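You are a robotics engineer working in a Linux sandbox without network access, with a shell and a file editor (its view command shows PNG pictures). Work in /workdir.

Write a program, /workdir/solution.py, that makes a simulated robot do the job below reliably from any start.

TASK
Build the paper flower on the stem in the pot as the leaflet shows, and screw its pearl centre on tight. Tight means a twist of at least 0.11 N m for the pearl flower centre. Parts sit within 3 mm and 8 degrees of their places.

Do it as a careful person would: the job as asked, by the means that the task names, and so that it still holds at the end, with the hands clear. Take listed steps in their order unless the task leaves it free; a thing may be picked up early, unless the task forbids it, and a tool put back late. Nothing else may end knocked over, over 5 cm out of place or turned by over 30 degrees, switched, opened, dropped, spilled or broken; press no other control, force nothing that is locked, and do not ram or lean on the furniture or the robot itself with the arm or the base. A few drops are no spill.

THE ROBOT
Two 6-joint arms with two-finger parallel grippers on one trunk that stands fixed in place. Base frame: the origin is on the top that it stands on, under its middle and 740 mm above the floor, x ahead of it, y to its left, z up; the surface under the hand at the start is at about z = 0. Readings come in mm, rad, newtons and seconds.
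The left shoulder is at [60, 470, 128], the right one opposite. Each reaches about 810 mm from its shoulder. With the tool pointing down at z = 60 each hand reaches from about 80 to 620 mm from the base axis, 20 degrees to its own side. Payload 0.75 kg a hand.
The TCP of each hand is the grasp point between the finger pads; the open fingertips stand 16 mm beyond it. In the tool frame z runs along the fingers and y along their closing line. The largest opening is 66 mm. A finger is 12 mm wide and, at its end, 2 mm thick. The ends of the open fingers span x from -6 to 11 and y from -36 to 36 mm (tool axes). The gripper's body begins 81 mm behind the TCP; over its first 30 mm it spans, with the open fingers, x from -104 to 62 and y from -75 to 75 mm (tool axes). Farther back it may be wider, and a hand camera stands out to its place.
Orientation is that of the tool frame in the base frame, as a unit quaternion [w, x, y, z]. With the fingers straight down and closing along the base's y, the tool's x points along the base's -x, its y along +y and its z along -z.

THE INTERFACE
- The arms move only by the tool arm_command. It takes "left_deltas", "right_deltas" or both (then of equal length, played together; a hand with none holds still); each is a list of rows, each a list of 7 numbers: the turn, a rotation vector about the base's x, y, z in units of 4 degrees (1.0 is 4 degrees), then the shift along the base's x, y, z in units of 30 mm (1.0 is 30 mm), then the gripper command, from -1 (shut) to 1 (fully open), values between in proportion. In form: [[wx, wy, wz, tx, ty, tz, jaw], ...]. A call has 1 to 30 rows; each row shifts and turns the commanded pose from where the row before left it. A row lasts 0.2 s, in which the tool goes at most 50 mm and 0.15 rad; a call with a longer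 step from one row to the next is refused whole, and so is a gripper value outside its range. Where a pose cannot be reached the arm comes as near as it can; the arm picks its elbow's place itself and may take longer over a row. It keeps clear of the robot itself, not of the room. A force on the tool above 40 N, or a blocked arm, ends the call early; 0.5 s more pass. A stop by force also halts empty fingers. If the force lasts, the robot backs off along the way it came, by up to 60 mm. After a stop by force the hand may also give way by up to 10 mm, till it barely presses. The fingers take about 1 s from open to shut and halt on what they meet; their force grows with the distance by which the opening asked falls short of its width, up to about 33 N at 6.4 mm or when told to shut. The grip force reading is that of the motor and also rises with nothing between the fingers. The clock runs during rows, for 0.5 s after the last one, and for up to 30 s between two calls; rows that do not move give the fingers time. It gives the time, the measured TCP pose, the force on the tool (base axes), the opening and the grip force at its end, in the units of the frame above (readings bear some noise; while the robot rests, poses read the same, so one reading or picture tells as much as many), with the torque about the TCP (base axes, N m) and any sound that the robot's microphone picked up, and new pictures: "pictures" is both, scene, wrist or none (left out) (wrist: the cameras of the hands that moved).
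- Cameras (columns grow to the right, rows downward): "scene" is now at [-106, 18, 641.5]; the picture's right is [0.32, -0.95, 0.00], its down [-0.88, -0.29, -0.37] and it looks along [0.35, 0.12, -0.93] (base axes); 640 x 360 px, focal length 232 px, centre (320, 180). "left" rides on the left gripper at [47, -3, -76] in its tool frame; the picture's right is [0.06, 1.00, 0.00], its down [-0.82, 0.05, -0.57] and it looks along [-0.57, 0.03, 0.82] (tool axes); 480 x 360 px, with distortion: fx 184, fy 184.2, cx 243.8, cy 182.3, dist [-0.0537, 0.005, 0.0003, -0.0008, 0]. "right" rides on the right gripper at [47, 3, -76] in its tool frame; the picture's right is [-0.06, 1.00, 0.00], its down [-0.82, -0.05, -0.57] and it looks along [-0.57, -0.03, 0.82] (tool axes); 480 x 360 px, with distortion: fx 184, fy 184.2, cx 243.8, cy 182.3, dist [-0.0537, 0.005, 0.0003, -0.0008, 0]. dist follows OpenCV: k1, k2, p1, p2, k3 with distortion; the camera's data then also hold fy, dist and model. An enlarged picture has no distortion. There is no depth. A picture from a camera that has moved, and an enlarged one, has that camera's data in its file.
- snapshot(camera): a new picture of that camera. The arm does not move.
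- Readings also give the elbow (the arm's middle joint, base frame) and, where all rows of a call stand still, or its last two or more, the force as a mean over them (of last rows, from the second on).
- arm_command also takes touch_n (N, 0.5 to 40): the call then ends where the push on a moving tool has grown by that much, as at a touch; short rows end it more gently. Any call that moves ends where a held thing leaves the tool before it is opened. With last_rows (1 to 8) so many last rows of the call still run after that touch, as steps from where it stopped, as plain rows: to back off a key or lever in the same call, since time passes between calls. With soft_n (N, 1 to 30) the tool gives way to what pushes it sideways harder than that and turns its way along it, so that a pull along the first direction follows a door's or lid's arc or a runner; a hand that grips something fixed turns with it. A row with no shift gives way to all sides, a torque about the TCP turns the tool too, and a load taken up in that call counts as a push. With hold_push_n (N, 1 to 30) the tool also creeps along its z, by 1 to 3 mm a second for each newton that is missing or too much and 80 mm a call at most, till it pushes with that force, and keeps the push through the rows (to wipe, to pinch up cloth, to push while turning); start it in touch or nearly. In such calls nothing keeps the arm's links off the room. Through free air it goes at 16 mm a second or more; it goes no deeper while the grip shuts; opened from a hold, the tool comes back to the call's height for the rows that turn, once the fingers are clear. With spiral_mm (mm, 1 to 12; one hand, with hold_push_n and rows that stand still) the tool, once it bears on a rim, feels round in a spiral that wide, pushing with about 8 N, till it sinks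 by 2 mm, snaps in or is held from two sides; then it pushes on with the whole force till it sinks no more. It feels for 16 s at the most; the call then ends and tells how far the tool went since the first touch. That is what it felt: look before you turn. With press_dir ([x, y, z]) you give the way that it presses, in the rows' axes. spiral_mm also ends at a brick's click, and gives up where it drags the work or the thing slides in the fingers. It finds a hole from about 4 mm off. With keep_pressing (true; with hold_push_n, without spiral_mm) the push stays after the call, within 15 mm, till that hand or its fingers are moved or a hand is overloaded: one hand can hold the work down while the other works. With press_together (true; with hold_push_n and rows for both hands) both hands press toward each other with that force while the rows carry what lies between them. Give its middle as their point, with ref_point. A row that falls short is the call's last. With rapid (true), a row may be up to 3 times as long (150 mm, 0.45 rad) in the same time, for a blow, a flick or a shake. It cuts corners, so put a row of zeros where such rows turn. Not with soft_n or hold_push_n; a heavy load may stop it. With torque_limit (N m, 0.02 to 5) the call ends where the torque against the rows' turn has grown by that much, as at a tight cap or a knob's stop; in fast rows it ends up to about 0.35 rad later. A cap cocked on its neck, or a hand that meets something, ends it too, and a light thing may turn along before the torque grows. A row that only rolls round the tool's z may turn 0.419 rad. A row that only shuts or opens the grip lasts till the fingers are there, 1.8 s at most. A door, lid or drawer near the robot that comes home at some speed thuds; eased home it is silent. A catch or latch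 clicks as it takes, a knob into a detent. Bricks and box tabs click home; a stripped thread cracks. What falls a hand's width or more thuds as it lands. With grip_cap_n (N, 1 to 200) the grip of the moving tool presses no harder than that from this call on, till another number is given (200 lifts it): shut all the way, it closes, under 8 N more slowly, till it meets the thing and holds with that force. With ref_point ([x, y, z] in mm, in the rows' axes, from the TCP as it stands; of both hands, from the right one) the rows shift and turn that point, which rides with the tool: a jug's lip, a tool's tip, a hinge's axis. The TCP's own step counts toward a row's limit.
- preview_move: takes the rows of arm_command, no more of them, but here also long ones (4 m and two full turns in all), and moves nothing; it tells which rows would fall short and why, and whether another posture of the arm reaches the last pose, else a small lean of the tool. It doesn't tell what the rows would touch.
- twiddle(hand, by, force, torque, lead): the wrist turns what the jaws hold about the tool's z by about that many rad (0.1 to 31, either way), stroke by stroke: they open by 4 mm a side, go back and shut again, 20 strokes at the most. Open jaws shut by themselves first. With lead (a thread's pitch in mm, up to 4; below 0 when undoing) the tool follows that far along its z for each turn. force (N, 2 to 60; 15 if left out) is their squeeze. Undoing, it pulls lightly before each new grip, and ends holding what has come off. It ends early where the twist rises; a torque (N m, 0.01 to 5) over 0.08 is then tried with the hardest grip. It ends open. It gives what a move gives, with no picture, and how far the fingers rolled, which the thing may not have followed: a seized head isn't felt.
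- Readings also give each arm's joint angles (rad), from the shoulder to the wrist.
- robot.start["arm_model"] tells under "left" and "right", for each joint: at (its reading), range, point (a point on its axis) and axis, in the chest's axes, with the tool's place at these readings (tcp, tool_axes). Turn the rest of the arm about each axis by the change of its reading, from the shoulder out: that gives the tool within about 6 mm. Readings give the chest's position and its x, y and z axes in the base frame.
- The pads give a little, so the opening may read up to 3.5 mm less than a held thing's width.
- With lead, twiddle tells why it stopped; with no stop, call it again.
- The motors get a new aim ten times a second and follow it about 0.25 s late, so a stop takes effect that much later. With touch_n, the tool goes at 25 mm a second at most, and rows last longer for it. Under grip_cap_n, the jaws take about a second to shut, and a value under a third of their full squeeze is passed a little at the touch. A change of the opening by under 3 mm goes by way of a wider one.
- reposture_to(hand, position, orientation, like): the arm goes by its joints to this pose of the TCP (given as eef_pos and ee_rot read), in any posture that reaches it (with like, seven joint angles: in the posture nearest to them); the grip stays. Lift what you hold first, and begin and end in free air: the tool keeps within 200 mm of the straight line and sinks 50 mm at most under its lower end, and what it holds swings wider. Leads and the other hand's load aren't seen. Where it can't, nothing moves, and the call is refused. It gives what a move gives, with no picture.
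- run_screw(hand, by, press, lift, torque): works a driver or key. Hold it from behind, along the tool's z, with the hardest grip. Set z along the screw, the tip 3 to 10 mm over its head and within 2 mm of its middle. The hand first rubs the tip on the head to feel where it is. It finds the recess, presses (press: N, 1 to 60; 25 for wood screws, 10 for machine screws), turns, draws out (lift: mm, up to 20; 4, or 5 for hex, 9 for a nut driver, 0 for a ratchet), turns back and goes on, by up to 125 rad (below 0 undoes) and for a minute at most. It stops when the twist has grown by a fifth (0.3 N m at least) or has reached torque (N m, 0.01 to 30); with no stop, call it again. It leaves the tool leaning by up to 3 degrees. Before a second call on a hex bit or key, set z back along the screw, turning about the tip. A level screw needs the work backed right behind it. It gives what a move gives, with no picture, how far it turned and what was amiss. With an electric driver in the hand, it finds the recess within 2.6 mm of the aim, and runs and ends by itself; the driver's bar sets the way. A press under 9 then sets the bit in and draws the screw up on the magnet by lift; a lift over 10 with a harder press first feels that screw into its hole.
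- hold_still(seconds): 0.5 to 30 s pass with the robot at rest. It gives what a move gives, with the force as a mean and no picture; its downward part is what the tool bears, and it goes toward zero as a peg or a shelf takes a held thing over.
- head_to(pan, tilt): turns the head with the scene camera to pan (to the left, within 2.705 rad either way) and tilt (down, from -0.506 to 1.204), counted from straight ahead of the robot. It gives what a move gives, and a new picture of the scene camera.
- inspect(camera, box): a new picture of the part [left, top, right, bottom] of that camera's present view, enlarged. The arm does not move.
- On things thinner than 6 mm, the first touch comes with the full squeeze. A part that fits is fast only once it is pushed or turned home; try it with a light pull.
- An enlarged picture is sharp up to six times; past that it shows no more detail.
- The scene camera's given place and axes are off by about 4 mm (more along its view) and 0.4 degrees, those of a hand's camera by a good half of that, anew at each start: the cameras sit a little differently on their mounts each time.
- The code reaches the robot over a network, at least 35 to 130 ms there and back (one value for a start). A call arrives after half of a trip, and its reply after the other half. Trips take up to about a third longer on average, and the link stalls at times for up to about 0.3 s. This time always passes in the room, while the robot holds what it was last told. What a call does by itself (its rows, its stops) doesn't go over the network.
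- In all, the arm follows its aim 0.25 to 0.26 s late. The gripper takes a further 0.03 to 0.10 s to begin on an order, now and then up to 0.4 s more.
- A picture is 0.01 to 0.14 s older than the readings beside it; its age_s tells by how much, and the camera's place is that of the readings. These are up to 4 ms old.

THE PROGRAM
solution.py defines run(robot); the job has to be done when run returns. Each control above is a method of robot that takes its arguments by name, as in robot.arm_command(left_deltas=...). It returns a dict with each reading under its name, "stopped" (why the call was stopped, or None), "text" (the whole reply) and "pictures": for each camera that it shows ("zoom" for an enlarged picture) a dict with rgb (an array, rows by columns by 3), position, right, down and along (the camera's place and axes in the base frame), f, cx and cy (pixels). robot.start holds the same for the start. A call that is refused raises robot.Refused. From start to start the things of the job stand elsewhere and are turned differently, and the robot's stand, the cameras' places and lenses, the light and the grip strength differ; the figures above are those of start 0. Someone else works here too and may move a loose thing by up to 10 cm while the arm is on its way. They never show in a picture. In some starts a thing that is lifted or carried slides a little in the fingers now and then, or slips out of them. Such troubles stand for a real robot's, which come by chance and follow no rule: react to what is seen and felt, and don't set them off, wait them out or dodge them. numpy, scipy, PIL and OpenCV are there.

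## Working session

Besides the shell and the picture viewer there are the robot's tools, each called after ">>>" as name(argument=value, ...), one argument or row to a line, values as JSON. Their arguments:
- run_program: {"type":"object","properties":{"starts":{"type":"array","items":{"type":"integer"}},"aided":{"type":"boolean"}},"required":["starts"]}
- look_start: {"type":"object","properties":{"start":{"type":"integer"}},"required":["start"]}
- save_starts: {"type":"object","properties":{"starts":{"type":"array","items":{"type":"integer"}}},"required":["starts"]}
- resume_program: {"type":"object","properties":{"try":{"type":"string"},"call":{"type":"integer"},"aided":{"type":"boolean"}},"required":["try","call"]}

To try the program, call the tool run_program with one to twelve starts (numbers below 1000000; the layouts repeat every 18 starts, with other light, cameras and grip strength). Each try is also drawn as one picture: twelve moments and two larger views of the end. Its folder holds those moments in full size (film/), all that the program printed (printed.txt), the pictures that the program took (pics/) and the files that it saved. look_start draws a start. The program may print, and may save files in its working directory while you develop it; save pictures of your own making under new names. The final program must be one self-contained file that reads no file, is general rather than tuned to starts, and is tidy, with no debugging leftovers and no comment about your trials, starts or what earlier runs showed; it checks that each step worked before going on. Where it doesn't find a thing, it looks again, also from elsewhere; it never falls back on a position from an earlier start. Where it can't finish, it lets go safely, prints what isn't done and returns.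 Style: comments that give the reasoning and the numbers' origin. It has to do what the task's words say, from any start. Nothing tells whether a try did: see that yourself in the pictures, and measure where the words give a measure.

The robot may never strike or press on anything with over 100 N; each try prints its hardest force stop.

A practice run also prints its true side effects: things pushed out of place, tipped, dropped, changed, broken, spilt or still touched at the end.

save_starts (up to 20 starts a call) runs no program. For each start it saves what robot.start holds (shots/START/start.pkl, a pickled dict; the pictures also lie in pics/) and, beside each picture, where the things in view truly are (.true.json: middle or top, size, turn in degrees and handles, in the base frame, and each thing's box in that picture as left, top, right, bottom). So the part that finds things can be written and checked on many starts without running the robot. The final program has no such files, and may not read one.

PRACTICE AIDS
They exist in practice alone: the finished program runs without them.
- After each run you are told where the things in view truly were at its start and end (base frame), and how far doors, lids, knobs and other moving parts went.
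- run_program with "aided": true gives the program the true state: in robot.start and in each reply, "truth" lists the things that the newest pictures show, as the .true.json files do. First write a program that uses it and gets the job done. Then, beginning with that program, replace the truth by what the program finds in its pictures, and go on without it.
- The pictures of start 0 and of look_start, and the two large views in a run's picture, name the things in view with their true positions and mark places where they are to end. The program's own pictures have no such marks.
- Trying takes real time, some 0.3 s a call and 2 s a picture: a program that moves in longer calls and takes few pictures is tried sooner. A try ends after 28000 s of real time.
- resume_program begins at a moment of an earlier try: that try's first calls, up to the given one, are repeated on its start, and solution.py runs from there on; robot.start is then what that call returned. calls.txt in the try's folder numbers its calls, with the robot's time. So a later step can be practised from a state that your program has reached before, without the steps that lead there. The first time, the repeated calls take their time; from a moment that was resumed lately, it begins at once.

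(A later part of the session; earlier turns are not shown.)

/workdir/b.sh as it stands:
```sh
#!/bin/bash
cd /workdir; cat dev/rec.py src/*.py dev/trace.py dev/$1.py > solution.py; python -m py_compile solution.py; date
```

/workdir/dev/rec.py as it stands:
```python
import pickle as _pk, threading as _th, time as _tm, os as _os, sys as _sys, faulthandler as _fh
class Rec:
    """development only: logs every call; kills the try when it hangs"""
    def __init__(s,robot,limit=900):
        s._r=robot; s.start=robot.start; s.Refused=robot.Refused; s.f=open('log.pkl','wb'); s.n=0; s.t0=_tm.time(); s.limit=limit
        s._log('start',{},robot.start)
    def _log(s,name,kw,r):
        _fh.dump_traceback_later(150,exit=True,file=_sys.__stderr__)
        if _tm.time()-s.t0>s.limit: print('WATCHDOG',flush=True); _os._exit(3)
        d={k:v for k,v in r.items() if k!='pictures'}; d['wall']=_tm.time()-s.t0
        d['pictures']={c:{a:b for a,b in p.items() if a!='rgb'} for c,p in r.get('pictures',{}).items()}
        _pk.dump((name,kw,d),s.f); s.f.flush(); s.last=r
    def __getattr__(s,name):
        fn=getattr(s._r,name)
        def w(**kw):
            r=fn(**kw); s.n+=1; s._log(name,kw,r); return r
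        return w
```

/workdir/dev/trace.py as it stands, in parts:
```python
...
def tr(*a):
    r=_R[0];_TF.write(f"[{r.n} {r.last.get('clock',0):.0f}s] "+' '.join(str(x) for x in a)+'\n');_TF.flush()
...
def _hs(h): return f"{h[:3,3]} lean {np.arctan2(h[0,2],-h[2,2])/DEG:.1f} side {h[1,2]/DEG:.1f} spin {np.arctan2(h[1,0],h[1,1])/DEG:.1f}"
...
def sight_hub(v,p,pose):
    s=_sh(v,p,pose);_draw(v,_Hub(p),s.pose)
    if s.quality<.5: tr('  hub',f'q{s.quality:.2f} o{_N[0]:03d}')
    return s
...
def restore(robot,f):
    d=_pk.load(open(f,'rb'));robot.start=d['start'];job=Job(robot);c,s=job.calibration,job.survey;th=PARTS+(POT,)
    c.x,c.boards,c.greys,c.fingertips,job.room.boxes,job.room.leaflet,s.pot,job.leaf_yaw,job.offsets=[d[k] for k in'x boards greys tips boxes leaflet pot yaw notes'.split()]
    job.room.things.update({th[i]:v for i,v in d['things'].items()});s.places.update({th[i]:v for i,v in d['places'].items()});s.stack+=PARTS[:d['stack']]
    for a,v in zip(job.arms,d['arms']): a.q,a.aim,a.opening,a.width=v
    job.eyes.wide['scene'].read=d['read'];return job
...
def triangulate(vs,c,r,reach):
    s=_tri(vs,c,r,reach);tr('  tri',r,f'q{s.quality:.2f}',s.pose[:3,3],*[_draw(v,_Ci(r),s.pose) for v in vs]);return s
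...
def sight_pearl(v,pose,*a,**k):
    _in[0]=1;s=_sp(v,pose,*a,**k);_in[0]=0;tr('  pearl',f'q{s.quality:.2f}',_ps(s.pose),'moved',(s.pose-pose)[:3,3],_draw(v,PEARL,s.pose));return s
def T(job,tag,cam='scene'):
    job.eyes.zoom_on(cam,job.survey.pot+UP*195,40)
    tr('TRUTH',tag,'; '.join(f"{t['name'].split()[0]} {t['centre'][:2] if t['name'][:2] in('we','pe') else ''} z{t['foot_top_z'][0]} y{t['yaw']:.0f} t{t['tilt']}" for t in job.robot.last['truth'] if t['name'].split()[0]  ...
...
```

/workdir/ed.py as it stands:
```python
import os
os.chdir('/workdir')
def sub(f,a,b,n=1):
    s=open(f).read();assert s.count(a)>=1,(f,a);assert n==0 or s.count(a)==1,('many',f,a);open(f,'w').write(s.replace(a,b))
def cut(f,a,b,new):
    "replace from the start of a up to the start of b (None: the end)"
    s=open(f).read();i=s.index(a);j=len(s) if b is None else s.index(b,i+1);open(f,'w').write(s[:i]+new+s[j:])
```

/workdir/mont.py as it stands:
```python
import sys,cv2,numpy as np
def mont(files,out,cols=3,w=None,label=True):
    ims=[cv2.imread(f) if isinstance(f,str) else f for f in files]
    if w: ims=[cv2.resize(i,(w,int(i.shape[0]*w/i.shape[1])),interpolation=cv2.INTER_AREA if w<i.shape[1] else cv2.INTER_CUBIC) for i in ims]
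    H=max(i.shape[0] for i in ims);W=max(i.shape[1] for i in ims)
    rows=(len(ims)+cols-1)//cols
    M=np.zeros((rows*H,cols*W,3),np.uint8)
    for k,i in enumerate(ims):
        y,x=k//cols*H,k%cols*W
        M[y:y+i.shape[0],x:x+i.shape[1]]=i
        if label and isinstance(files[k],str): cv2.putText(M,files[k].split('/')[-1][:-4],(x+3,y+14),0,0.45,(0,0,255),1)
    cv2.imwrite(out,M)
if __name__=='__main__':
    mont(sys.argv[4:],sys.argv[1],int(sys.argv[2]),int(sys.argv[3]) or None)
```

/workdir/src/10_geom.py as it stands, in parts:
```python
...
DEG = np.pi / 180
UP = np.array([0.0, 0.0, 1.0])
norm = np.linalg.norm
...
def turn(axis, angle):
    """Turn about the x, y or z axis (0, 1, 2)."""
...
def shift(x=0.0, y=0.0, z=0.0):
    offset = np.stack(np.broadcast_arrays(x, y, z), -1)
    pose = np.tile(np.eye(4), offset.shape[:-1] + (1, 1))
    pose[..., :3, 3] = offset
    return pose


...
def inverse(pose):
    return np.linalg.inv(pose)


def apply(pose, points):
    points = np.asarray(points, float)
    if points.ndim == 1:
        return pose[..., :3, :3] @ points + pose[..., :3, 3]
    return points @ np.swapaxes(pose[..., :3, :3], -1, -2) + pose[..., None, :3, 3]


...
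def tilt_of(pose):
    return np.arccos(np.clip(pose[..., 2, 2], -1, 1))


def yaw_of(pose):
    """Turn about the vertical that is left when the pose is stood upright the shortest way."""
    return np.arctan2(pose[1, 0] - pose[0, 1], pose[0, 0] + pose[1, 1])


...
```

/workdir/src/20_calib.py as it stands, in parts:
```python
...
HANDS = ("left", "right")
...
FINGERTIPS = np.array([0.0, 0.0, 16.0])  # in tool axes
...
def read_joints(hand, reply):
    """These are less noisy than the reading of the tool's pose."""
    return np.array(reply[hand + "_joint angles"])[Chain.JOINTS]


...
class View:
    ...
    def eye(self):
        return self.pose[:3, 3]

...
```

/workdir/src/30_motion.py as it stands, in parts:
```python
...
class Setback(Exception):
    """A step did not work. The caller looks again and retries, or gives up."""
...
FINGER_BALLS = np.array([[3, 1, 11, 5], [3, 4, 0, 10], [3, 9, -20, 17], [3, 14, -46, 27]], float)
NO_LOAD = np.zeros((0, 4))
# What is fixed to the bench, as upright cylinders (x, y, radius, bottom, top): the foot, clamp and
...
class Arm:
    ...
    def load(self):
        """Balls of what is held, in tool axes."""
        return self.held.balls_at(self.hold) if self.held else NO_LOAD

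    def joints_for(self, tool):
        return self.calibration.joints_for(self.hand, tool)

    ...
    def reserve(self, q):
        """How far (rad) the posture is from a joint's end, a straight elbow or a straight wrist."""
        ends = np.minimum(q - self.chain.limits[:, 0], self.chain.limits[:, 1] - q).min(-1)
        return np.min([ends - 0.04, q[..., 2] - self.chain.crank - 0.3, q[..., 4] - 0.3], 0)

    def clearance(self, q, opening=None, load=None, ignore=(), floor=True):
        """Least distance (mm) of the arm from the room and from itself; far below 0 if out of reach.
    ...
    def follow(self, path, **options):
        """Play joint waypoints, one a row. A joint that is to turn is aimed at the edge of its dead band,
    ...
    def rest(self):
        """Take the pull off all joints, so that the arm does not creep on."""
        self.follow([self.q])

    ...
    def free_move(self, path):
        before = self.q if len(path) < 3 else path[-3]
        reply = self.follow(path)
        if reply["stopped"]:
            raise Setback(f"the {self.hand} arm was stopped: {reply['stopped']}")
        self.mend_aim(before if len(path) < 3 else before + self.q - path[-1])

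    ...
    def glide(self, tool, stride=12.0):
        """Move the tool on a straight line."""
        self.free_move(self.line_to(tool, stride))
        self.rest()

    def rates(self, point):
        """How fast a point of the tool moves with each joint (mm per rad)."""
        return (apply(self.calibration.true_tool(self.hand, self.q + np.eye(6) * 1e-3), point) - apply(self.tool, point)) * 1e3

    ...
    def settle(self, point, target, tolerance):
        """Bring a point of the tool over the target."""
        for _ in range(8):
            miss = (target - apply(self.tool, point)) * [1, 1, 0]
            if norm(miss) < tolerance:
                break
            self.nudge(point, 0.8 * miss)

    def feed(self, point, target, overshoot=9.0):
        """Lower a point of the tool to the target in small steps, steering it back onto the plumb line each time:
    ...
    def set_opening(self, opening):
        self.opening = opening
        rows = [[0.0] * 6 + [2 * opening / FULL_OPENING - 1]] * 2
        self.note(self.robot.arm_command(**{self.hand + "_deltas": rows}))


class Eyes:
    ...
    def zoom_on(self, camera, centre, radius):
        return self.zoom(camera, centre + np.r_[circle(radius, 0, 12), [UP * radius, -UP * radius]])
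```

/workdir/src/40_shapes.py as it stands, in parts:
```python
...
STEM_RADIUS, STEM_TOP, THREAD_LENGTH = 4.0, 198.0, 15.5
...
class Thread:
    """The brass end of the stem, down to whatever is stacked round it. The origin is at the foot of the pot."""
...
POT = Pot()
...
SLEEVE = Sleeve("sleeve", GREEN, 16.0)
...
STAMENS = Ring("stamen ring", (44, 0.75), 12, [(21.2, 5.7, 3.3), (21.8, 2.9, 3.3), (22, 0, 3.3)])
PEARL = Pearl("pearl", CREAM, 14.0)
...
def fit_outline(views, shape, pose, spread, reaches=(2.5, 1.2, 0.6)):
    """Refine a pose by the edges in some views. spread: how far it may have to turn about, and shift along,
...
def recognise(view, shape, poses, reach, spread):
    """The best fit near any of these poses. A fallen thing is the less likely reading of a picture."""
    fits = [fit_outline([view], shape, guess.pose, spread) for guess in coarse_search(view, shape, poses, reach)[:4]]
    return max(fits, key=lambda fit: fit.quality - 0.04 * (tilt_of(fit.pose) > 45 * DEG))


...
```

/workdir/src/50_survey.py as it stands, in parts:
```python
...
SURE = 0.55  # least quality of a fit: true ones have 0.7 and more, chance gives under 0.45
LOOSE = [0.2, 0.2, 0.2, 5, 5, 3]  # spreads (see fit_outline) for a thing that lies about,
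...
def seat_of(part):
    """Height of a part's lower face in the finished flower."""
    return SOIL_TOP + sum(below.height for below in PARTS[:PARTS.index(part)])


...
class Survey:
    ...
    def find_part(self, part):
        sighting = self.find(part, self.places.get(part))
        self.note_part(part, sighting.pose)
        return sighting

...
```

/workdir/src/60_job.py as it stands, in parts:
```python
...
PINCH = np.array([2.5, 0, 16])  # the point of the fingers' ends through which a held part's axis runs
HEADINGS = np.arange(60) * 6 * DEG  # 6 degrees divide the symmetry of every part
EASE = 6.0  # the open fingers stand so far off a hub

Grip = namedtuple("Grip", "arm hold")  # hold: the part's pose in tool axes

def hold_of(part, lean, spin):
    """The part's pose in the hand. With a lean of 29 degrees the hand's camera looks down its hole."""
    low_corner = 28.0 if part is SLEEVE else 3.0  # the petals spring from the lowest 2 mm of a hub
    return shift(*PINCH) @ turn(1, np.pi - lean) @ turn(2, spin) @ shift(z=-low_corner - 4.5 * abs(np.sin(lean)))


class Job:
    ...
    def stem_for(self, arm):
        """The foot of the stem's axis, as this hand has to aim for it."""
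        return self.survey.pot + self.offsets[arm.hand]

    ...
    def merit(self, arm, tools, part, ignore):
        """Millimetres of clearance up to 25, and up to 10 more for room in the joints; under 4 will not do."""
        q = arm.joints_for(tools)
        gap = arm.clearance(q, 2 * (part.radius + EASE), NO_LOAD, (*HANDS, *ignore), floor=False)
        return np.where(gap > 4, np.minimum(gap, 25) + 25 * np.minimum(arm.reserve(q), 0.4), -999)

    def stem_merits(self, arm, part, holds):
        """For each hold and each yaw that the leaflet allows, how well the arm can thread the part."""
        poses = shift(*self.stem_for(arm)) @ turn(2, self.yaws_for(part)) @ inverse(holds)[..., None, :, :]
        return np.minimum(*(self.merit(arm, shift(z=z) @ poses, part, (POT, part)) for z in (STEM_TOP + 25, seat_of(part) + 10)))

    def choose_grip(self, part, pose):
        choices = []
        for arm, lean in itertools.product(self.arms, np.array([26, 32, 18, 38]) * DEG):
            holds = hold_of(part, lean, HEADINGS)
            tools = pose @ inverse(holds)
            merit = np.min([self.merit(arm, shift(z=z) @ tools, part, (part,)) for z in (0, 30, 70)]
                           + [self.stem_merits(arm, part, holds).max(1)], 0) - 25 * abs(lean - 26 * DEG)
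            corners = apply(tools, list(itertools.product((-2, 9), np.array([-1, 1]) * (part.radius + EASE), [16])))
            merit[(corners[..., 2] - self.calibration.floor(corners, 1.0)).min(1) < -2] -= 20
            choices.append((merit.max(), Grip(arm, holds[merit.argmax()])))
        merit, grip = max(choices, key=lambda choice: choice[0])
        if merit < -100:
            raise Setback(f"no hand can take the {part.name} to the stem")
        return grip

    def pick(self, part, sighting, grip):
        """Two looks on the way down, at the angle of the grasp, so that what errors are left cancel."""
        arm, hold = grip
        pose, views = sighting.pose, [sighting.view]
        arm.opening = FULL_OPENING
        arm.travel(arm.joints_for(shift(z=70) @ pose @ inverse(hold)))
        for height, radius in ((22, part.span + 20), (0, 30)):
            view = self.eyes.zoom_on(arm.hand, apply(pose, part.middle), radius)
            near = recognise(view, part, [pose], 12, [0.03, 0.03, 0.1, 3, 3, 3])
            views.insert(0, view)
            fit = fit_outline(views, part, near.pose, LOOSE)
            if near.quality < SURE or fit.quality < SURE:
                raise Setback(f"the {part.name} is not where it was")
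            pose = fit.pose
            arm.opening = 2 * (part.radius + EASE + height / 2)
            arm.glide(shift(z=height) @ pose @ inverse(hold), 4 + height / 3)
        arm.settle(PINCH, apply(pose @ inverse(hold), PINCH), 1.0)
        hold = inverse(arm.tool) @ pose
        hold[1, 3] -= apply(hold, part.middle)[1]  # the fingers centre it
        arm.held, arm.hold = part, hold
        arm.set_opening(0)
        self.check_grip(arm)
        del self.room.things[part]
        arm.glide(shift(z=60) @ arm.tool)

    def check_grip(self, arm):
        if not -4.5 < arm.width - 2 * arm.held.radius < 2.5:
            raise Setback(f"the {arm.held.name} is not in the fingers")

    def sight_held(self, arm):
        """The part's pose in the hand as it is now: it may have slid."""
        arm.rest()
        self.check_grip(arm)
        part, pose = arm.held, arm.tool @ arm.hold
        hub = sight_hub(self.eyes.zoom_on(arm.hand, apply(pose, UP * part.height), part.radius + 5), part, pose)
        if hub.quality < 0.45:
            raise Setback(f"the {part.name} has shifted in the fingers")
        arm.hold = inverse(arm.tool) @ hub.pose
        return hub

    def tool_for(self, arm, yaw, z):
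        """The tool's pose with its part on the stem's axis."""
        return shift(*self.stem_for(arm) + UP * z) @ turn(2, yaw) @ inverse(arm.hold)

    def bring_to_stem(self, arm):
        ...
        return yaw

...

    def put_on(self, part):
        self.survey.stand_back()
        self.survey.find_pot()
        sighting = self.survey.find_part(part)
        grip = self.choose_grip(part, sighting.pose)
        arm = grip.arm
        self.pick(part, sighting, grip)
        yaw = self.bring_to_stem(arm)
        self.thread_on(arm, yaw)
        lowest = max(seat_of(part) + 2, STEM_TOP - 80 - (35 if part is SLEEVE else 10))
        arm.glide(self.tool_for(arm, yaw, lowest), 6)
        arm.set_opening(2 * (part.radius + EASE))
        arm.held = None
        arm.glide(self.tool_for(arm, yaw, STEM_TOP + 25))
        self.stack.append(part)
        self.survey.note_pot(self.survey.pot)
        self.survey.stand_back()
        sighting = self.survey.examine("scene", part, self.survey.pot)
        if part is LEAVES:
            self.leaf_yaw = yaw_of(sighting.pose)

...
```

```bash
cd /workdir && cut -c1-250 runs/022*/trace.txt; cat runs/022*/printed.txt | tail -5
```

```text
[3 480s] glide right to [ 338.2 -230.1   24.3] miss [-1.1  0.  -0.5] F[0.7, -0.2, -1.5]
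[11 488s] feed False -1.2,0.0,-187/0 0.4,-0.1,-189/0 1.5,-0.3,-191/0 1.7,0.3,-190/2 0.9,0.0,-191/4 1.3,-0.1,-190/3 0.3,0.0,-190/2 -0.1,0.0,-190/4 0.1,0.5,-190/0
[13 492s] [0, 0, -3] [-2.09, -2.81, 17.39] [0.23, 0.14, 0.21] [  6.9  17.5  -0.3 -15.7 -19.8  12. ] [-0.06, -5.68, -2.97, 0.73, 1.45, -0.05] [ 340.1 -219.6    7. ]
[15 496s] [0, 0, -6] [-5.45, -2.69, 26.77] [0.52, 0.3, 0.12] [  1.9  29.3   8.  -26.  -31.2   6. ] [0.68, -8.63, -4.07, 1.36, 2.74, 0.15] [ 340.6 -219.     7.6]
[17 499s] [0, 0, -9] [-3.92, 0.19, 35.1] [0.6, 0.31, 0.32] [ -3.   42.3  12.3 -38.1 -35.7  12. ] [1.31, -11.87, -7.23, 2.01, 3.35, 0.01] [ 340.7 -219.4    7.3]
[19 503s] [0, 0, -12] [-2.61, -0.16, 0.57] [-0.06, -0.13, -0.18] [6.5 0.3 4.  4.  3.  6.5] [0.4, -0.02, 0.74, -0.05, 0.23, 0.06] [ 341.5 -219.6    8. ]
[21 507s] [3, 0, -12] [-0.98, -0.15, 0.23] [-0.1, -0.16, -0.19] [ 4.5 -1.7  2.   6.   2.   6.5] [0.0, -0.08, 0.22, 0.01, -0.1, 0.04] [ 344.6 -220.     7.4]
[23 510s] [0, 3, -12] [0.98, 2.79, 23.79] [0.19, -0.13, -0.19] [  2.1  53.4  17.1 -24.7  -2.2   5. ] [0.35, -8.8, -6.95, 1.86, 1.3, 0.09] [ 343.  -220.6    7.3]
[25 514s] [-3, 0, -12] [8.97, 6.32, 28.52] [0.49, -0.13, -0.28] [  8.3  57.3  30.4 -40.4  -5.2   3. ] [-0.66, -11.47, -11.64, 3.12, 0.7, 0.19] [ 340.6 -222.3    7. ]
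[27 518s] [0, -3, -12] [-1.74, -0.55, 1.66] [-0.13, -0.09, -0.04] [6.5 0.4 2.  3.  1.  6.5] [0.22, -0.41, 0.28, -0.1, 0.17, -0.04] [ 341.  -222.7    8.2]
[29 522s] [0, 0, -8] [-5.25, -3.25, 26.74] [0.35, 0.21, 0.26] [ -0.1  42.3   9.5 -31.4 -16.7  26. ] [0.61, -8.66, -4.14, 1.08, 2.47, -0.03] [ 342.6 -221.1    7.7]
[31 525s] [0, 0, -4] [-7.21, -3.45, 15.35] [0.02, -0.06, -0.15] [  6.9  25.5   2.  -12.7  -7.9  10. ] [0.6, -4.54, -0.64, 0.36, 1.58, 0.08] [ 342.8 -221.7    7.1]
[33 529s] [0, 0, 0] [-6.02, -3.22, 4.37] [-0.13, -0.12, -0.12] [10.9  6.6 -0.5  2.8  0.2 10. ] [0.42, -0.83, 1.59, -0.33, 0.69, 0.0] [ 343.4 -220.2    7.6]
[36 533s] glide right to [ 338.2 -230.1   68.3] miss [ 4.9 -0.9  4. ] F[-0.2, -1.3, -2.1]
[39 539s] glide right to [ 347.9 -226.6   24.3] miss [1.3 1.  0.2] F[-2.6, -0.7, -1.0]
[46 546s] feed False 1.3,1.1,-186/0 0.8,0.4,-186/2 -0.6,-0.4,-189/0 0.3,0.1,-190/2 0.3,0.4,-189/4 0.4,0.5,-190/3 0.4,0.5,-190/3 1.1,0.7,-190/0
[48 550s] [0, 0, -3] [-4.79, -1.51, 21.05] [0.09, 0.6, 0.14] [  1.9  12.5  -0.4 -32.3 -32.1   3. ] [0.87, -6.52, -1.3, 1.64, 3.37, 0.08] [ 341.4 -219.2    8.1]
[50 554s] [0, 0, -6] [-7.95, -1.2, 32.82] [0.24, 0.8, 0.15] [ -7.1  26.3   3.7 -42.  -48.2   3. ] [1.75, -10.37, -2.28, 2.81, 5.06, 0.07] [ 341.3 -218.6    7.7]
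[52 557s] [0, 0, -9] [-2.46, -0.89, 0.09] [-0.03, -0.21, -0.12] [ 4.5 -3.1  2.   4.   3.   6.5] [0.23, 0.08, 0.73, -0.15, 0.24, 0.03] [ 341.7 -218.8    7.8]
[54 561s] [0, 0, -12] [-1.01, -0.75, 1.08] [0.01, -0.05, -0.01] [ 4.5 -3.1  2.   4.   3.   6.5] [0.02, -0.31, 0.19, -0.04, 0.25, -0.01] [ 343.3 -218.5    7.7]
[56 564s] [3, 0, -12] [3.36, 0.79, 1.32] [-0.05, 0.08, 0.08] [ 4.5 -3.1  0.   4.  -1.   6.5] [-0.51, -0.77, -1.35, 0.17, -0.43, -0.01] [ 349.4 -217.3    9. ]
[58 568s] [0, 3, -12] [0.2, -0.15, 1.1] [0.08, 0.0, -0.04] [ 2.5 -3.1  4.   6.   1.   6.5] [-0.13, -0.45, -0.28, 0.14, 0.03, -0.0] [ 350.7 -217.1    7.7]
[60 572s] [-3, 0, -12] [2.95, 7.63, 29.51] [0.29, -0.02, -0.26] [ -3.6  64.   19.8 -53.8  -5.3   7. ] [1.27, -11.59, -7.51, 3.98, 1.33, 0.08] [ 347.2 -222.     7.4]
[62 575s] [0, -3, -12] [-1.1, -0.7, 1.06] [0.02, -0.1, -0.05] [ 4.5 -3.1  2.   4.   3.   6.5] [0.01, -0.34, 0.17, -0.02, 0.2, -0.0] [ 347.5 -221.6    7.8]
[64 579s] [0, 0, -8] [-9.38, -1.2, 31.5] [0.07, 0.39, 0.17] [ -8.   48.7   4.2 -27.9 -26.    7. ] [2.09, -10.2, -2.14, 2.39, 4.61, -0.03] [ 347.6 -221.5    7.6]
[66 583s] [0, 0, -4] [-8.58, -2.63, 17.53] [0.08, -0.04, -0.1] [  1.9  27.6   3.3 -15.6  -8.7   7. ] [1.2, -5.49, -0.04, 1.08, 2.98, 0.03] [ 348.5 -221.5    7.9]
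[68 587s] [0, 0, 0] [-3.87, -1.71, 2.37] [-0.06, -0.2, -0.04] [ 5.9  8.6 -2.5  3.4  7.2  5. ] [0.4, -0.55, 0.92, -0.19, 0.75, -0.02] [ 346.2 -221.5    7.7]
[71 590s] glide right to [ 347.9 -226.6   68.3] miss [ 4.4 -0.1  3.5] F[-3.6, -0.8, -3.1]
```

```bash
cd /workdir; cat > /tmp/e.py <<'E'
from ed import *
sub('src/30_motion.py','''NO_LOAD =''','''STIFFNESS = np.array([250, 250, 280, 60, 90, 10]) * 1e3  # N mm per rad of each joint, measured by pressing on the bench
NO_LOAD =''')
sub('src/60_job.py','''    low_corner = 28.0 if part is SLEEVE else 3.0  # the petals spring from the lowest 2 mm of a hub
    return shift(*PINCH) @''','''    low_corner = 28.0 if part is SLEEVE else 3.0  # the petals spring from the lowest 2 mm of a hub
    pinch = PINCH if lean else FINGERTIPS  # held straight, the part lies on the axis of the last joint
    return shift(*pinch) @''')
sub('src/60_job.py','''Grip = namedtuple''','''LEANS = np.array([26, 32, 18, 38]) * DEG  # of the hand against a held part's axis, best first
PEARL_LEANS = np.array([0, -10, -18, -26, -34, -42]) * DEG  # the farther the pot, the more the hand has to lean
PITCH = 1.25  # of an M8 thread

Grip = namedtuple''')
sub('src/60_job.py','''        for arm, lean in itertools.product(self.arms, np.array([26, 32, 18, 38]) * DEG):
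            holds = hold_of(part, lean, HEADINGS)''','''        leans, spins = (PEARL_LEANS, HEADINGS[::5]) if part is PEARL else (LEANS, HEADINGS)
        for arm, lean in itertools.product(self.arms, leans):
            holds = hold_of(part, lean, spins)''')
sub('src/60_job.py','25 * abs(lean - 26 * DEG)','25 * abs(lean - leans[0])')
cut('src/60_job.py','        hub = sight_hub(self','        if hub.quality','''        view = self.eyes.zoom_on(arm.hand, apply(pose, UP * part.height), part.radius + (8 if part is PEARL else 5))
        hub = sight_pearl(view, pose, 8) if part is PEARL else sight_hub(view, part, pose)
''')
sub('src/60_job.py','''    def put_on(self''','''    def sight_stem_end(self, arm, yaw):
        """The pearl has no hole to look through, so the hand looks past it on either side."""
        foot, views = self.stem_for(arm), []
        for side in (-25, 25):
            arm.glide(self.tool_for(arm, yaw, STEM_TOP + 35) @ shift(y=side))
            views.append(self.eyes.zoom_on(arm.hand, foot + Thread.middle, 18))
        hub = triangulate(views, foot + UP * seat_of(PEARL), STAMENS.radius, 8)
        tip = triangulate(views, hub.pose[:3, 3] + UP * (STEM_TOP - seat_of(PEARL)), 3.1, 2)
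        if hub.quality < 0.35 or tip.quality < SURE:
            raise Setback("the stem's end is not where it was")
        self.offsets[arm.hand] = tip.pose[:3, 3] - UP * STEM_TOP - self.survey.pot

    def start_pearl(self, arm, yaw):
        for _ in range(4):
            self.sight_stem_end(arm, yaw)
            self.sight_held(arm)
            arm.glide(self.tool_for(arm, yaw, STEM_TOP + 20))
            arm.glide(self.tool_for(arm, yaw, STEM_TOP + 7), 4)
            arm.settle(arm.hold[:3, 3], self.stem_for(arm), 0.5)
            arm.feed(arm.hold[:3, 3], self.stem_for(arm) + UP * (STEM_TOP - 7), 6)
            if (arm.tool @ arm.hold)[2, 3] - self.stem_for(arm)[2] < STEM_TOP - 2.2:
                return
            arm.glide(self.tool_for(arm, yaw, STEM_TOP + 20))
        raise Setback("the pearl does not go onto the stem")

    def arc(self, arm, tool, centre, angles):
        """Postures in which the tool is turned clockwise by these angles about the plumb line through centre."""
        return arm.joints_for(shift(*centre) @ turn(2, -angles) @ shift(*-centre) @ tool)

    def room_to_turn(self, arm, tool, centre, sense=1):
        angles = np.arange(120) * 3 * DEG
        q = self.arc(arm, tool, centre, sense * angles)
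        free = (arm.clearance(q, 2 * (PEARL.radius + EASE), NO_LOAD, (POT, *HANDS)) > 10) & (arm.reserve(q) > 0.04)
        free[1:] &= abs(np.diff(q, axis=0)).max(1) < 1
        return angles[max(free.argmin() - 1, 0)]

    def choose_wrench(self, centre):
        """The grip that allows the longest strokes, and the yaw at which they begin."""
        choices = []
        for arm, lean in itertools.product(self.arms, PEARL_LEANS):
            hold, (x, y, _) = hold_of(PEARL, lean, 0), centre - arm.chain.shoulder
            tool = shift(*centre) @ turn(2, np.arctan2(y, x)) @ inverse(hold)
            back, ahead = (self.room_to_turn(arm, tool, centre, sense) for sense in (-1, 1))
            choices.append((back + ahead - abs(lean) * (ahead > 0), Grip(arm, hold), np.arctan2(y, x) + back))
        return max(choices, key=lambda choice: choice[0])[1:]

    def take_pearl(self, grip, pose, first_yaw):
        """Turn the open hand back round the pearl, and grip two of its flats. Gives the pearl's pose."""
        arm, hold = grip
        for _ in range(3):
            centre, yaw = pose[:3, 3], first_yaw - (first_yaw - yaw_of(pose)) % (30 * DEG)
            tool = shift(*centre) @ turn(2, yaw) @ inverse(hold)
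            way = (yaw - yaw_of(arm.tool @ hold) + 20 * DEG) % (2 * np.pi) - 20 * DEG
            if abs(way) < 5 * DEG and norm(apply(arm.tool, hold[:3, 3]) - centre) < 2.5:
                break
            arm.free_move(self.arc(arm, tool, centre, np.linspace(way, 0, int(abs(way) / 0.12) + 3)[1:]))
            arm.rest()
            sighting = sight_pearl(self.eyes.zoom_on(arm.hand, centre + UP * 12, 24), pose, 9)
            if sighting.quality < SURE:
                raise Setback("the pearl is not where it was")
            pose = shift(*apply(sighting.pose, UP * 12) - UP * 12) @ turn(2, yaw_of(sighting.pose))
        arm.settle(hold[:3, 3], pose[:3, 3], 0.4)
        arm.held, arm.hold = PEARL, inverse(arm.tool) @ pose
        arm.set_opening(0)
        self.check_grip(arm)
        return pose

    def twist(self, arm, angle, step, press, **options):
        """Turn the held pearl clockwise, bearing down on it so that the pot stands firm."""
        point = arm.hold[:3, 3]
        angles = np.linspace(0, angle, int(angle / step) + 2)[1:]
        if norm(point[:2]) < 1.5 and tilt_of(arm.tool) > 176 * DEG:
            path = arm.q - np.outer(angles, np.eye(6)[5]) * arm.chain.sense * -1
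        else:
            path = self.arc(arm, arm.tool, apply(arm.tool, point), angles)
        return arm.follow(path - arm.rates(point)[:, 2] * press / STIFFNESS, **options)

    def put_on(self''')
E
./py /tmp/e.py; cat > dev/t11.py <<'E'
BASE='/workdir/runs/016_start%d/state_7.pkl'
def which(robot): return [s for s in(1,2,3) if abs(_pk.load(open(BASE%s,'rb'))['arms'][1][0]-read_joints('right',robot.start)).max()<.004 and abs(_pk.load(open(BASE%s,'rb'))['arms'][0][0]-read_joints('left',robot.start)).max()<.004][0]
def run(robot):
    robot=_R[0]=Rec(robot,900);job=restore(robot,BASE%SS);sv=job.survey
    s=sv.find_part(PEARL);grip=job.choose_grip(PEARL,s.pose);arm=grip.arm;job.pick(PEARL,s,grip)
    yaw=job.bring_to_stem(arm);job.start_pearl(arm,yaw);T(job,'fed',arm.hand)
    pose=arm.tool@arm.hold;grip,first=job.choose_wrench(pose[:3,3]);tr('wrench',grip.arm.hand,_hs(grip.hold),first/DEG)
    job.arms=[arm];grip,first=job.choose_wrench(pose[:3,3]);tr('wrench',grip.arm.hand,_hs(grip.hold),first/DEG);tot=0
    for k in range(30):
        a=job.room_to_turn(arm,arm.tool,pose[:3,3]);_pk.dump((arm.hand,arm.q,arm.aim,arm.hold,pose),open(f'held{k}.pkl','wb'));tr('HELD',k)
        r=job.twist(arm,a,.06 if pose[2,3]<189 else .12,3,torque_limit=.06);tot+=a;now=arm.tool@arm.hold
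        tr('twist',f'{a/DEG:.0f} tot {tot/DEG:.0f}',r['stopped'],(now-pose)[:3,3],f"lag {1000*(arm.aim-arm.q)[5]:.1f} Tz {r[arm.hand+'_wrist_torque'][2]} w {arm.width}")
        T(job,k,arm.hand)
        if r['stopped']: tr(r['text']);break
        arm.rest();arm.set_opening(39);arm.held=None
        pose=job.take_pearl(grip,shift(*pose[:3,3]-UP*PITCH*a/2/np.pi)@turn(2,yaw_of(now)),first)
E
(echo SS=1; cat dev/t11.py) > dev/tx.py; ./b.sh tx
```

```text
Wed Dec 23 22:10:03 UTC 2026
```

>>> resume_program(
  try="016_start1",
  call=340,
  aided=true,
)

```text
start 1: the program crashed; ended at 493 s after 12 calls; force stops 0; side effects: fl centre is still touched; picture: runs/023_start1/film.png
truly, at the start (base frame, mm): weighted flower pot middle [238.0, -17.0, 99.0], turned -1.0 degrees; green paper leaf pair middle [452.0, -240.0, 18.0], turned -68.0 degrees; green stem sleeve middle [473.0, 9.0, 23.0], turned 54.0 degrees; teal paper calyx middle [300.0, -328.0, 12.0], turned 83.0 degrees; large purple petal ring middle [490.0, 313.0, 21.0], turned 32.0 degrees; pink petal ring middle [263.0, 135.0, 18.0], turned -114.0 degrees; small white petal ring middle [141.0, -229.0, 7.0], turned 82.0 degrees; yellow stamen ring middle [416.0, -50.0, 6.0], turned -86.0 degrees; pearl flower centre middle [107.0, -97.0, 12.0], turned 26.0 degrees; leaf board middle [343.0, -235.0, 3.0], turned -90.0 degrees; petal board middle [346.0, 256.0, 3.0], turned -93.0 degrees; flower leaflet middle [624.0, -20.0, 133.0], turned -91.0 degrees; orange t-shirt middle [297.0, 537.0, 40.0], its own corners (two of the hem, then the upper outer ends) [[378.0, 557.0, 11.0], [298.0, 570.0, 6.0], [224.0, 604.0, 6.0], [329.0, 459.0, 11.0]], the middle of its top edge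 [217.0, 499.0, 16.0], 19% lying open
truly, at the end (base frame, mm): weighted flower pot middle [238.0, -17.0, 99.0], turned -1.0 degrees; green paper leaf pair middle [239.0, -18.0, 82.0], turned 179.0 degrees; large purple petal ring middle [238.0, -17.0, 154.0], turned 89.0 degrees; pink petal ring middle [238.0, -18.0, 162.0], turned -126.0 degrees; small white petal ring middle [239.0, -15.0, 170.0], turned 72.0 degrees; yellow stamen ring middle [239.0, -17.0, 181.0], turned -97.0 degrees; pearl flower centre middle [237.0, -18.0, 242.0], turned 15.0 degrees; orange t-shirt middle [297.0, 537.0, 40.0], its own corners (two of the hem, then the upper outer ends) [[378.0, 557.0, 11.0], [298.0, 570.0, 6.0], [224.0, 604.0, 6.0], [329.0, 459.0, 11.0]], the middle of its top edge [217.0, 499.0, 16.0], 19% lying open; t-shirt tray middle [383.0, 543.0, 23.0], turned -90.0 degrees; leaf board middle [343.0, -235.0, 3.0], turned -90.0 degrees; blue t-shirt middle [467.0, 549.0, 34.0], its own corners (two of the hem, then the upper outer ends) [[514.0, 572.0, 6.0], [501.0, 512.0, 5.0], [479.0, 470.0, 5.0], [436.0, 579.0, 5.0]], the middle of its top edge [480.0, 493.0, 33.0], 19% lying open; petal board middle [346.0, 256.0, 3.0], turned -93.0 degrees; flower leaflet middle [624.0, -20.0, 133.0], turned -91.0 degrees
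Traceback (most recent call last):
  File "solution.py", line 1730, in run
    yaw=job.bring_to_stem(arm);job.start_pearl(arm,yaw);T(job,'fed',arm.hand)
                               ~~~~~~~~~~~~~~~^^^^^^^^^
  File "solution.py", line 1552, in start_pearl
    self.sight_stem_end(arm, yaw)
    ~~~~~~~~~~~~~~~~~~~^^^^^^^^^^
  File "solution.py", line 1542, in sight_stem_end
    arm.glide(self.tool_for(arm, yaw, STEM_TOP + 35) @ shift(y=side))
    ~~~~~~~~~^^^^^^^^^^^^^^^^^^^^^^^^^^^^^^^^^^^^^^^^^^^^^^^^^^^^^^^^
  File "solution.py", line 1669, in w
    r=f(self,*a,**k)
  File "solution.py", line 683, in glide
    self.free_move(self.line_to(tool, stride))
                   ~~~~~~~~~~~~^^^^^^^^^^^^^^
  File "solution.py", line 678, in line_to
    raise Setback(f"the {self.hand} arm cannot reach that far")
<run_path>.Setback: the right arm cannot reach that far
```

```bash
cd /workdir && cut -c1-250 runs/023*/trace.txt; cat runs/023*/printed.txt | tail -5
```

```text
[1 0s]   rec scene pearl q0.61 [105.  -96.7   3.6] ax[-3.3  1.3] tilt 3.6 yaw 13.0 o001
[1 0s] choose_grip pearl right [-0.  0. 19.] lean 0.0 side 0.0 spin 180.0
[3 0s]   rec right pearl q0.73 [104.7 -97.7  -0.3] ax[9.4 4.3] tilt 10.4 yaw 11.5 o002
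[3 0s]   fit 2 right pearl q0.57 [105.3 -97.6  -0.7] ax[6.1 4.1] tilt 7.4 yaw 9.3 o003
[5 482s] glide right to [107.3 -96.3  40.2] miss [-0.4 -0.3  0.1] F[1.9, 1.7, 0.7]
[6 0s]   rec right pearl q0.82 [107.5 -96.7   0.4] ax[0.1 0.4] tilt 0.4 yaw 11.1 o004
[6 0s]   fit 3 right pearl q0.71 [107.3 -96.8   0.1] ax[0.1 0.6] tilt 0.6 yaw 11.4 o005
[8 485s] glide right to [107.3 -96.6  19.1] miss [0.5 0.2 0.9] F[-0.1, 1.8, -1.3]
[8 485s] settle miss [0.5 0.3 0.9]
[9 486s] set_opening 0 -> 26.2 31.7N
[11 489s] glide right to [107.5 -96.1  80.7] miss [0.4 0.3 0.8] F[-0.3, 2.0, -0.2]
[11 489s] pick [-0.6  0.  19.9] lean 0.2 side -0.2 spin 179.9
[12 493s] SETBACK the right arm cannot reach that far
    self.free_move(self.line_to(tool, stride))
                   ~~~~~~~~~~~~^^^^^^^^^^^^^^
  File "solution.py", line 678, in line_to
    raise Setback(f"the {self.hand} arm cannot reach that far")
<run_path>.Setback: the right arm cannot reach that far
```

```bash
cd /workdir && R=runs/023_start1; ./py mont.py /tmp/m.png 3 640 $R/o001.jpg $R/o002.jpg $R/o004.jpg
```

```text
(no output)
```

View /tmp/m.png

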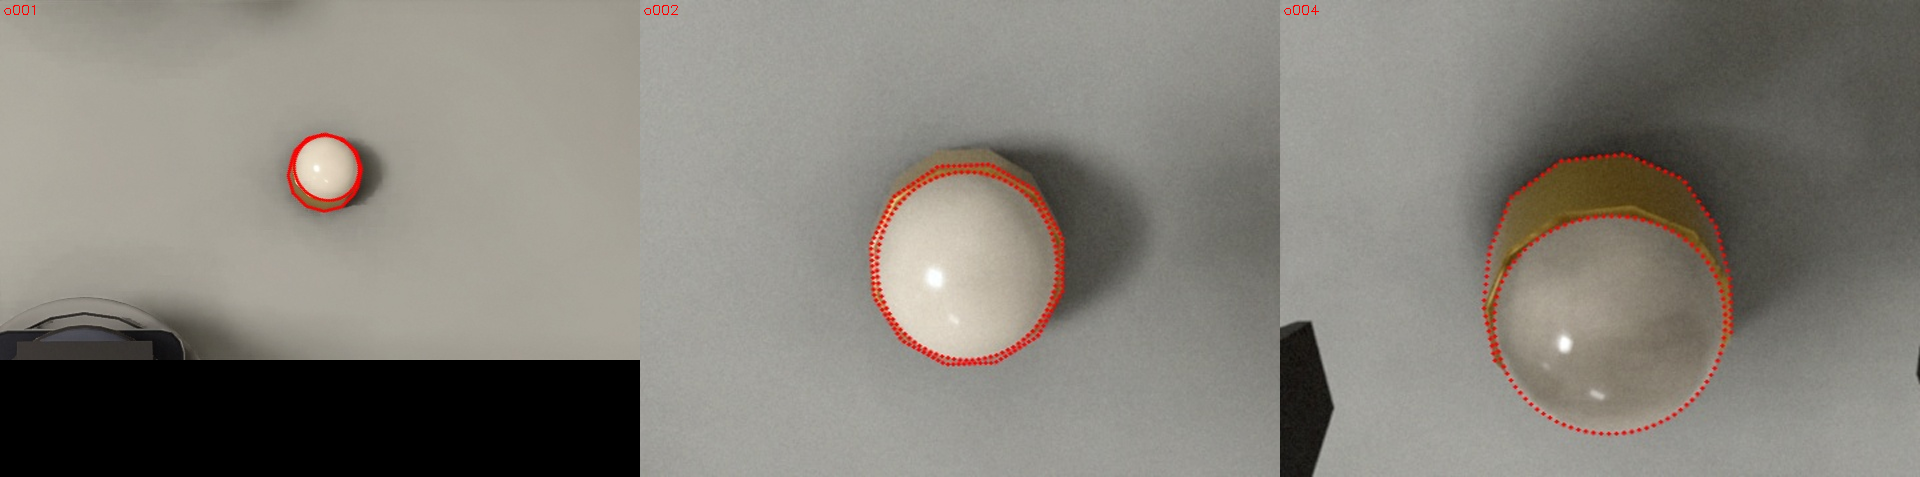

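```bash
cd /workdir && cat > /tmp/e.py <<'E'
from ed import *
f='src/60_job.py'
sub(f,'''        foot, views = self.stem_for(arm), []
        for side in (-25, 25):
            arm.glide(self.tool_for(arm, yaw, STEM_TOP + 35) @ shift(y=side))
''','''        foot, views = self.stem_for(arm), []
        over = arm.joints_for(self.tool_for(arm, yaw, HOVER))
        for swing in (-0.05, 0.05):  # only the turret moves, so the two places are known well
            arm.free_move([over + np.eye(6)[0] * swing])
            arm.rest()
''')
sub(f,'STEM_TOP + 25, seat','HOVER, seat');sub(f,'STEM_TOP + 35','HOVER');sub(f,'STEM_TOP + 25','HOVER')
sub(f,'''            arm.glide(self.tool_for(arm, yaw, STEM_TOP + 20))
        raise''','''            arm.glide(self.tool_for(arm, yaw, HOVER))
        raise''')
sub(f,'EASE = 6.0','HOVER = STEM_TOP + 30  # at this height a part is brought over the stem\nEASE = 6.0')
sub(f,'25 * np.minimum(arm.reserve(q), 0.4), -999)','25 * np.minimum(arm.reserve(q), 0.4) - abs(q[..., 5]) / 2, -999)')
cut(f,'            near = recognise(view, part, [pose], 12','                raise Setback(f"the {part.name} is not where','''            views.insert(0, view)
            if part is PEARL:
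                near = fit = sight_pearl(view, pose, 12)
            else:
                near = recognise(view, part, [pose], 12, [0.03, 0.03, 0.1, 3, 3, 3])
                fit = fit_outline(views, part, near.pose, LOOSE)
            if near.quality < SURE or fit.quality < SURE:
''')
sub(f,'arm.q - np.outer(angles, np.eye(6)[5]) * arm.chain.sense * -1','arm.q + np.outer(angles, np.eye(6)[5]) * arm.chain.sense')
E
./py /tmp/e.py; ./b.sh tx; cat > l.sh <<'E'
#!/bin/bash
# trace of the newest runs
cd /workdir; n=$(ls runs | tail -1 | cut -d_ -f1)
for d in runs/${n}_*; do echo "== $d"; grep -E "${1:-.}" $d/trace.txt | cut -c1-${2:-230}; tail -4 $d/printed.txt; done
E
chmod +x l.sh
```

```text
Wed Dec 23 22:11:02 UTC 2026
```

>>> resume_program(
  try="016_start1",
  call=340,
  aided=true,
)

```text
start 1: the program ran to its end; ended at 752 s after 157 calls; force stops 0; side effects: fl centre is still touched; picture: runs/024_start1/film.png
truly, at the start (base frame, mm): weighted flower pot middle [238.0, -17.0, 99.0], turned -1.0 degrees; green paper leaf pair middle [452.0, -240.0, 18.0], turned -68.0 degrees; green stem sleeve middle [473.0, 9.0, 23.0], turned 54.0 degrees; teal paper calyx middle [300.0, -328.0, 12.0], turned 83.0 degrees; large purple petal ring middle [490.0, 313.0, 21.0], turned 32.0 degrees; pink petal ring middle [263.0, 135.0, 18.0], turned -114.0 degrees; small white petal ring middle [141.0, -229.0, 7.0], turned 82.0 degrees; yellow stamen ring middle [416.0, -50.0, 6.0], turned -86.0 degrees; pearl flower centre middle [107.0, -97.0, 12.0], turned 26.0 degrees; leaf board middle [343.0, -235.0, 3.0], turned -90.0 degrees; petal board middle [346.0, 256.0, 3.0], turned -93.0 degrees; flower leaflet middle [624.0, -20.0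, 133.0], turned -91.0 degrees; orange t-shirt middle [297.0, 537.0, 40.0], its own corners (two of the hem, then the upper outer ends) [[378.0, 557.0, 11.0], [298.0, 570.0, 6.0], [224.0, 604.0, 6.0], [329.0, 459.0, 11.0]], the middle of its top edge [217.0, 499.0, 16.0], 19% lying open
truly, at the end (base frame, mm): weighted flower pot middle [238.0, -15.0, 99.0], turned -4.0 degrees; green paper leaf pair middle [238.0, -16.0, 82.0], turned 176.0 degrees; large purple petal ring middle [237.0, -16.0, 154.0], turned 86.0 degrees; pink petal ring middle [238.0, -16.0, 162.0], turned -129.0 degrees; small white petal ring middle [239.0, -13.0, 170.0], turned 69.0 degrees; yellow stamen ring middle [238.0, -16.0, 181.0], turned -100.0 degrees; pearl flower centre middle [238.0, -15.0, 200.0], turned 177.0 degrees; orange t-shirt middle [297.0, 537.0, 40.0], its own corners (two of the hem, then the upper outer ends) [[378.0, 557.0, 11.0], [298.0, 570.0, 6.0], [224.0, 604.0, 6.0], [329.0, 459.0, 11.0]], the middle of its top edge [217.0, 499.0, 16.0], 19% lying open; leaf board middle [343.0, -235.0, 3.0], turned -90.0 degrees; t-shirt tray middle [383.0, 543.0, 23.0], turned -90.0 degrees; blue t-shirt middle [467.0, 549.0, 34.0], its own corners (two of the hem, then the upper outer ends) [[514.0, 572.0, 6.0], [501.0, 512.0, 5.0], [479.0, 470.0, 5.0], [436.0, 579.0, 5.0]], the middle of its top edge [480.0, 493.0, 33.0], 19% lying open; petal board middle [346.0, 256.0, 3.0], turned -93.0 degrees; flower leaflet middle [624.0, -20.0, 133.0], turned -91.0 degrees
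```

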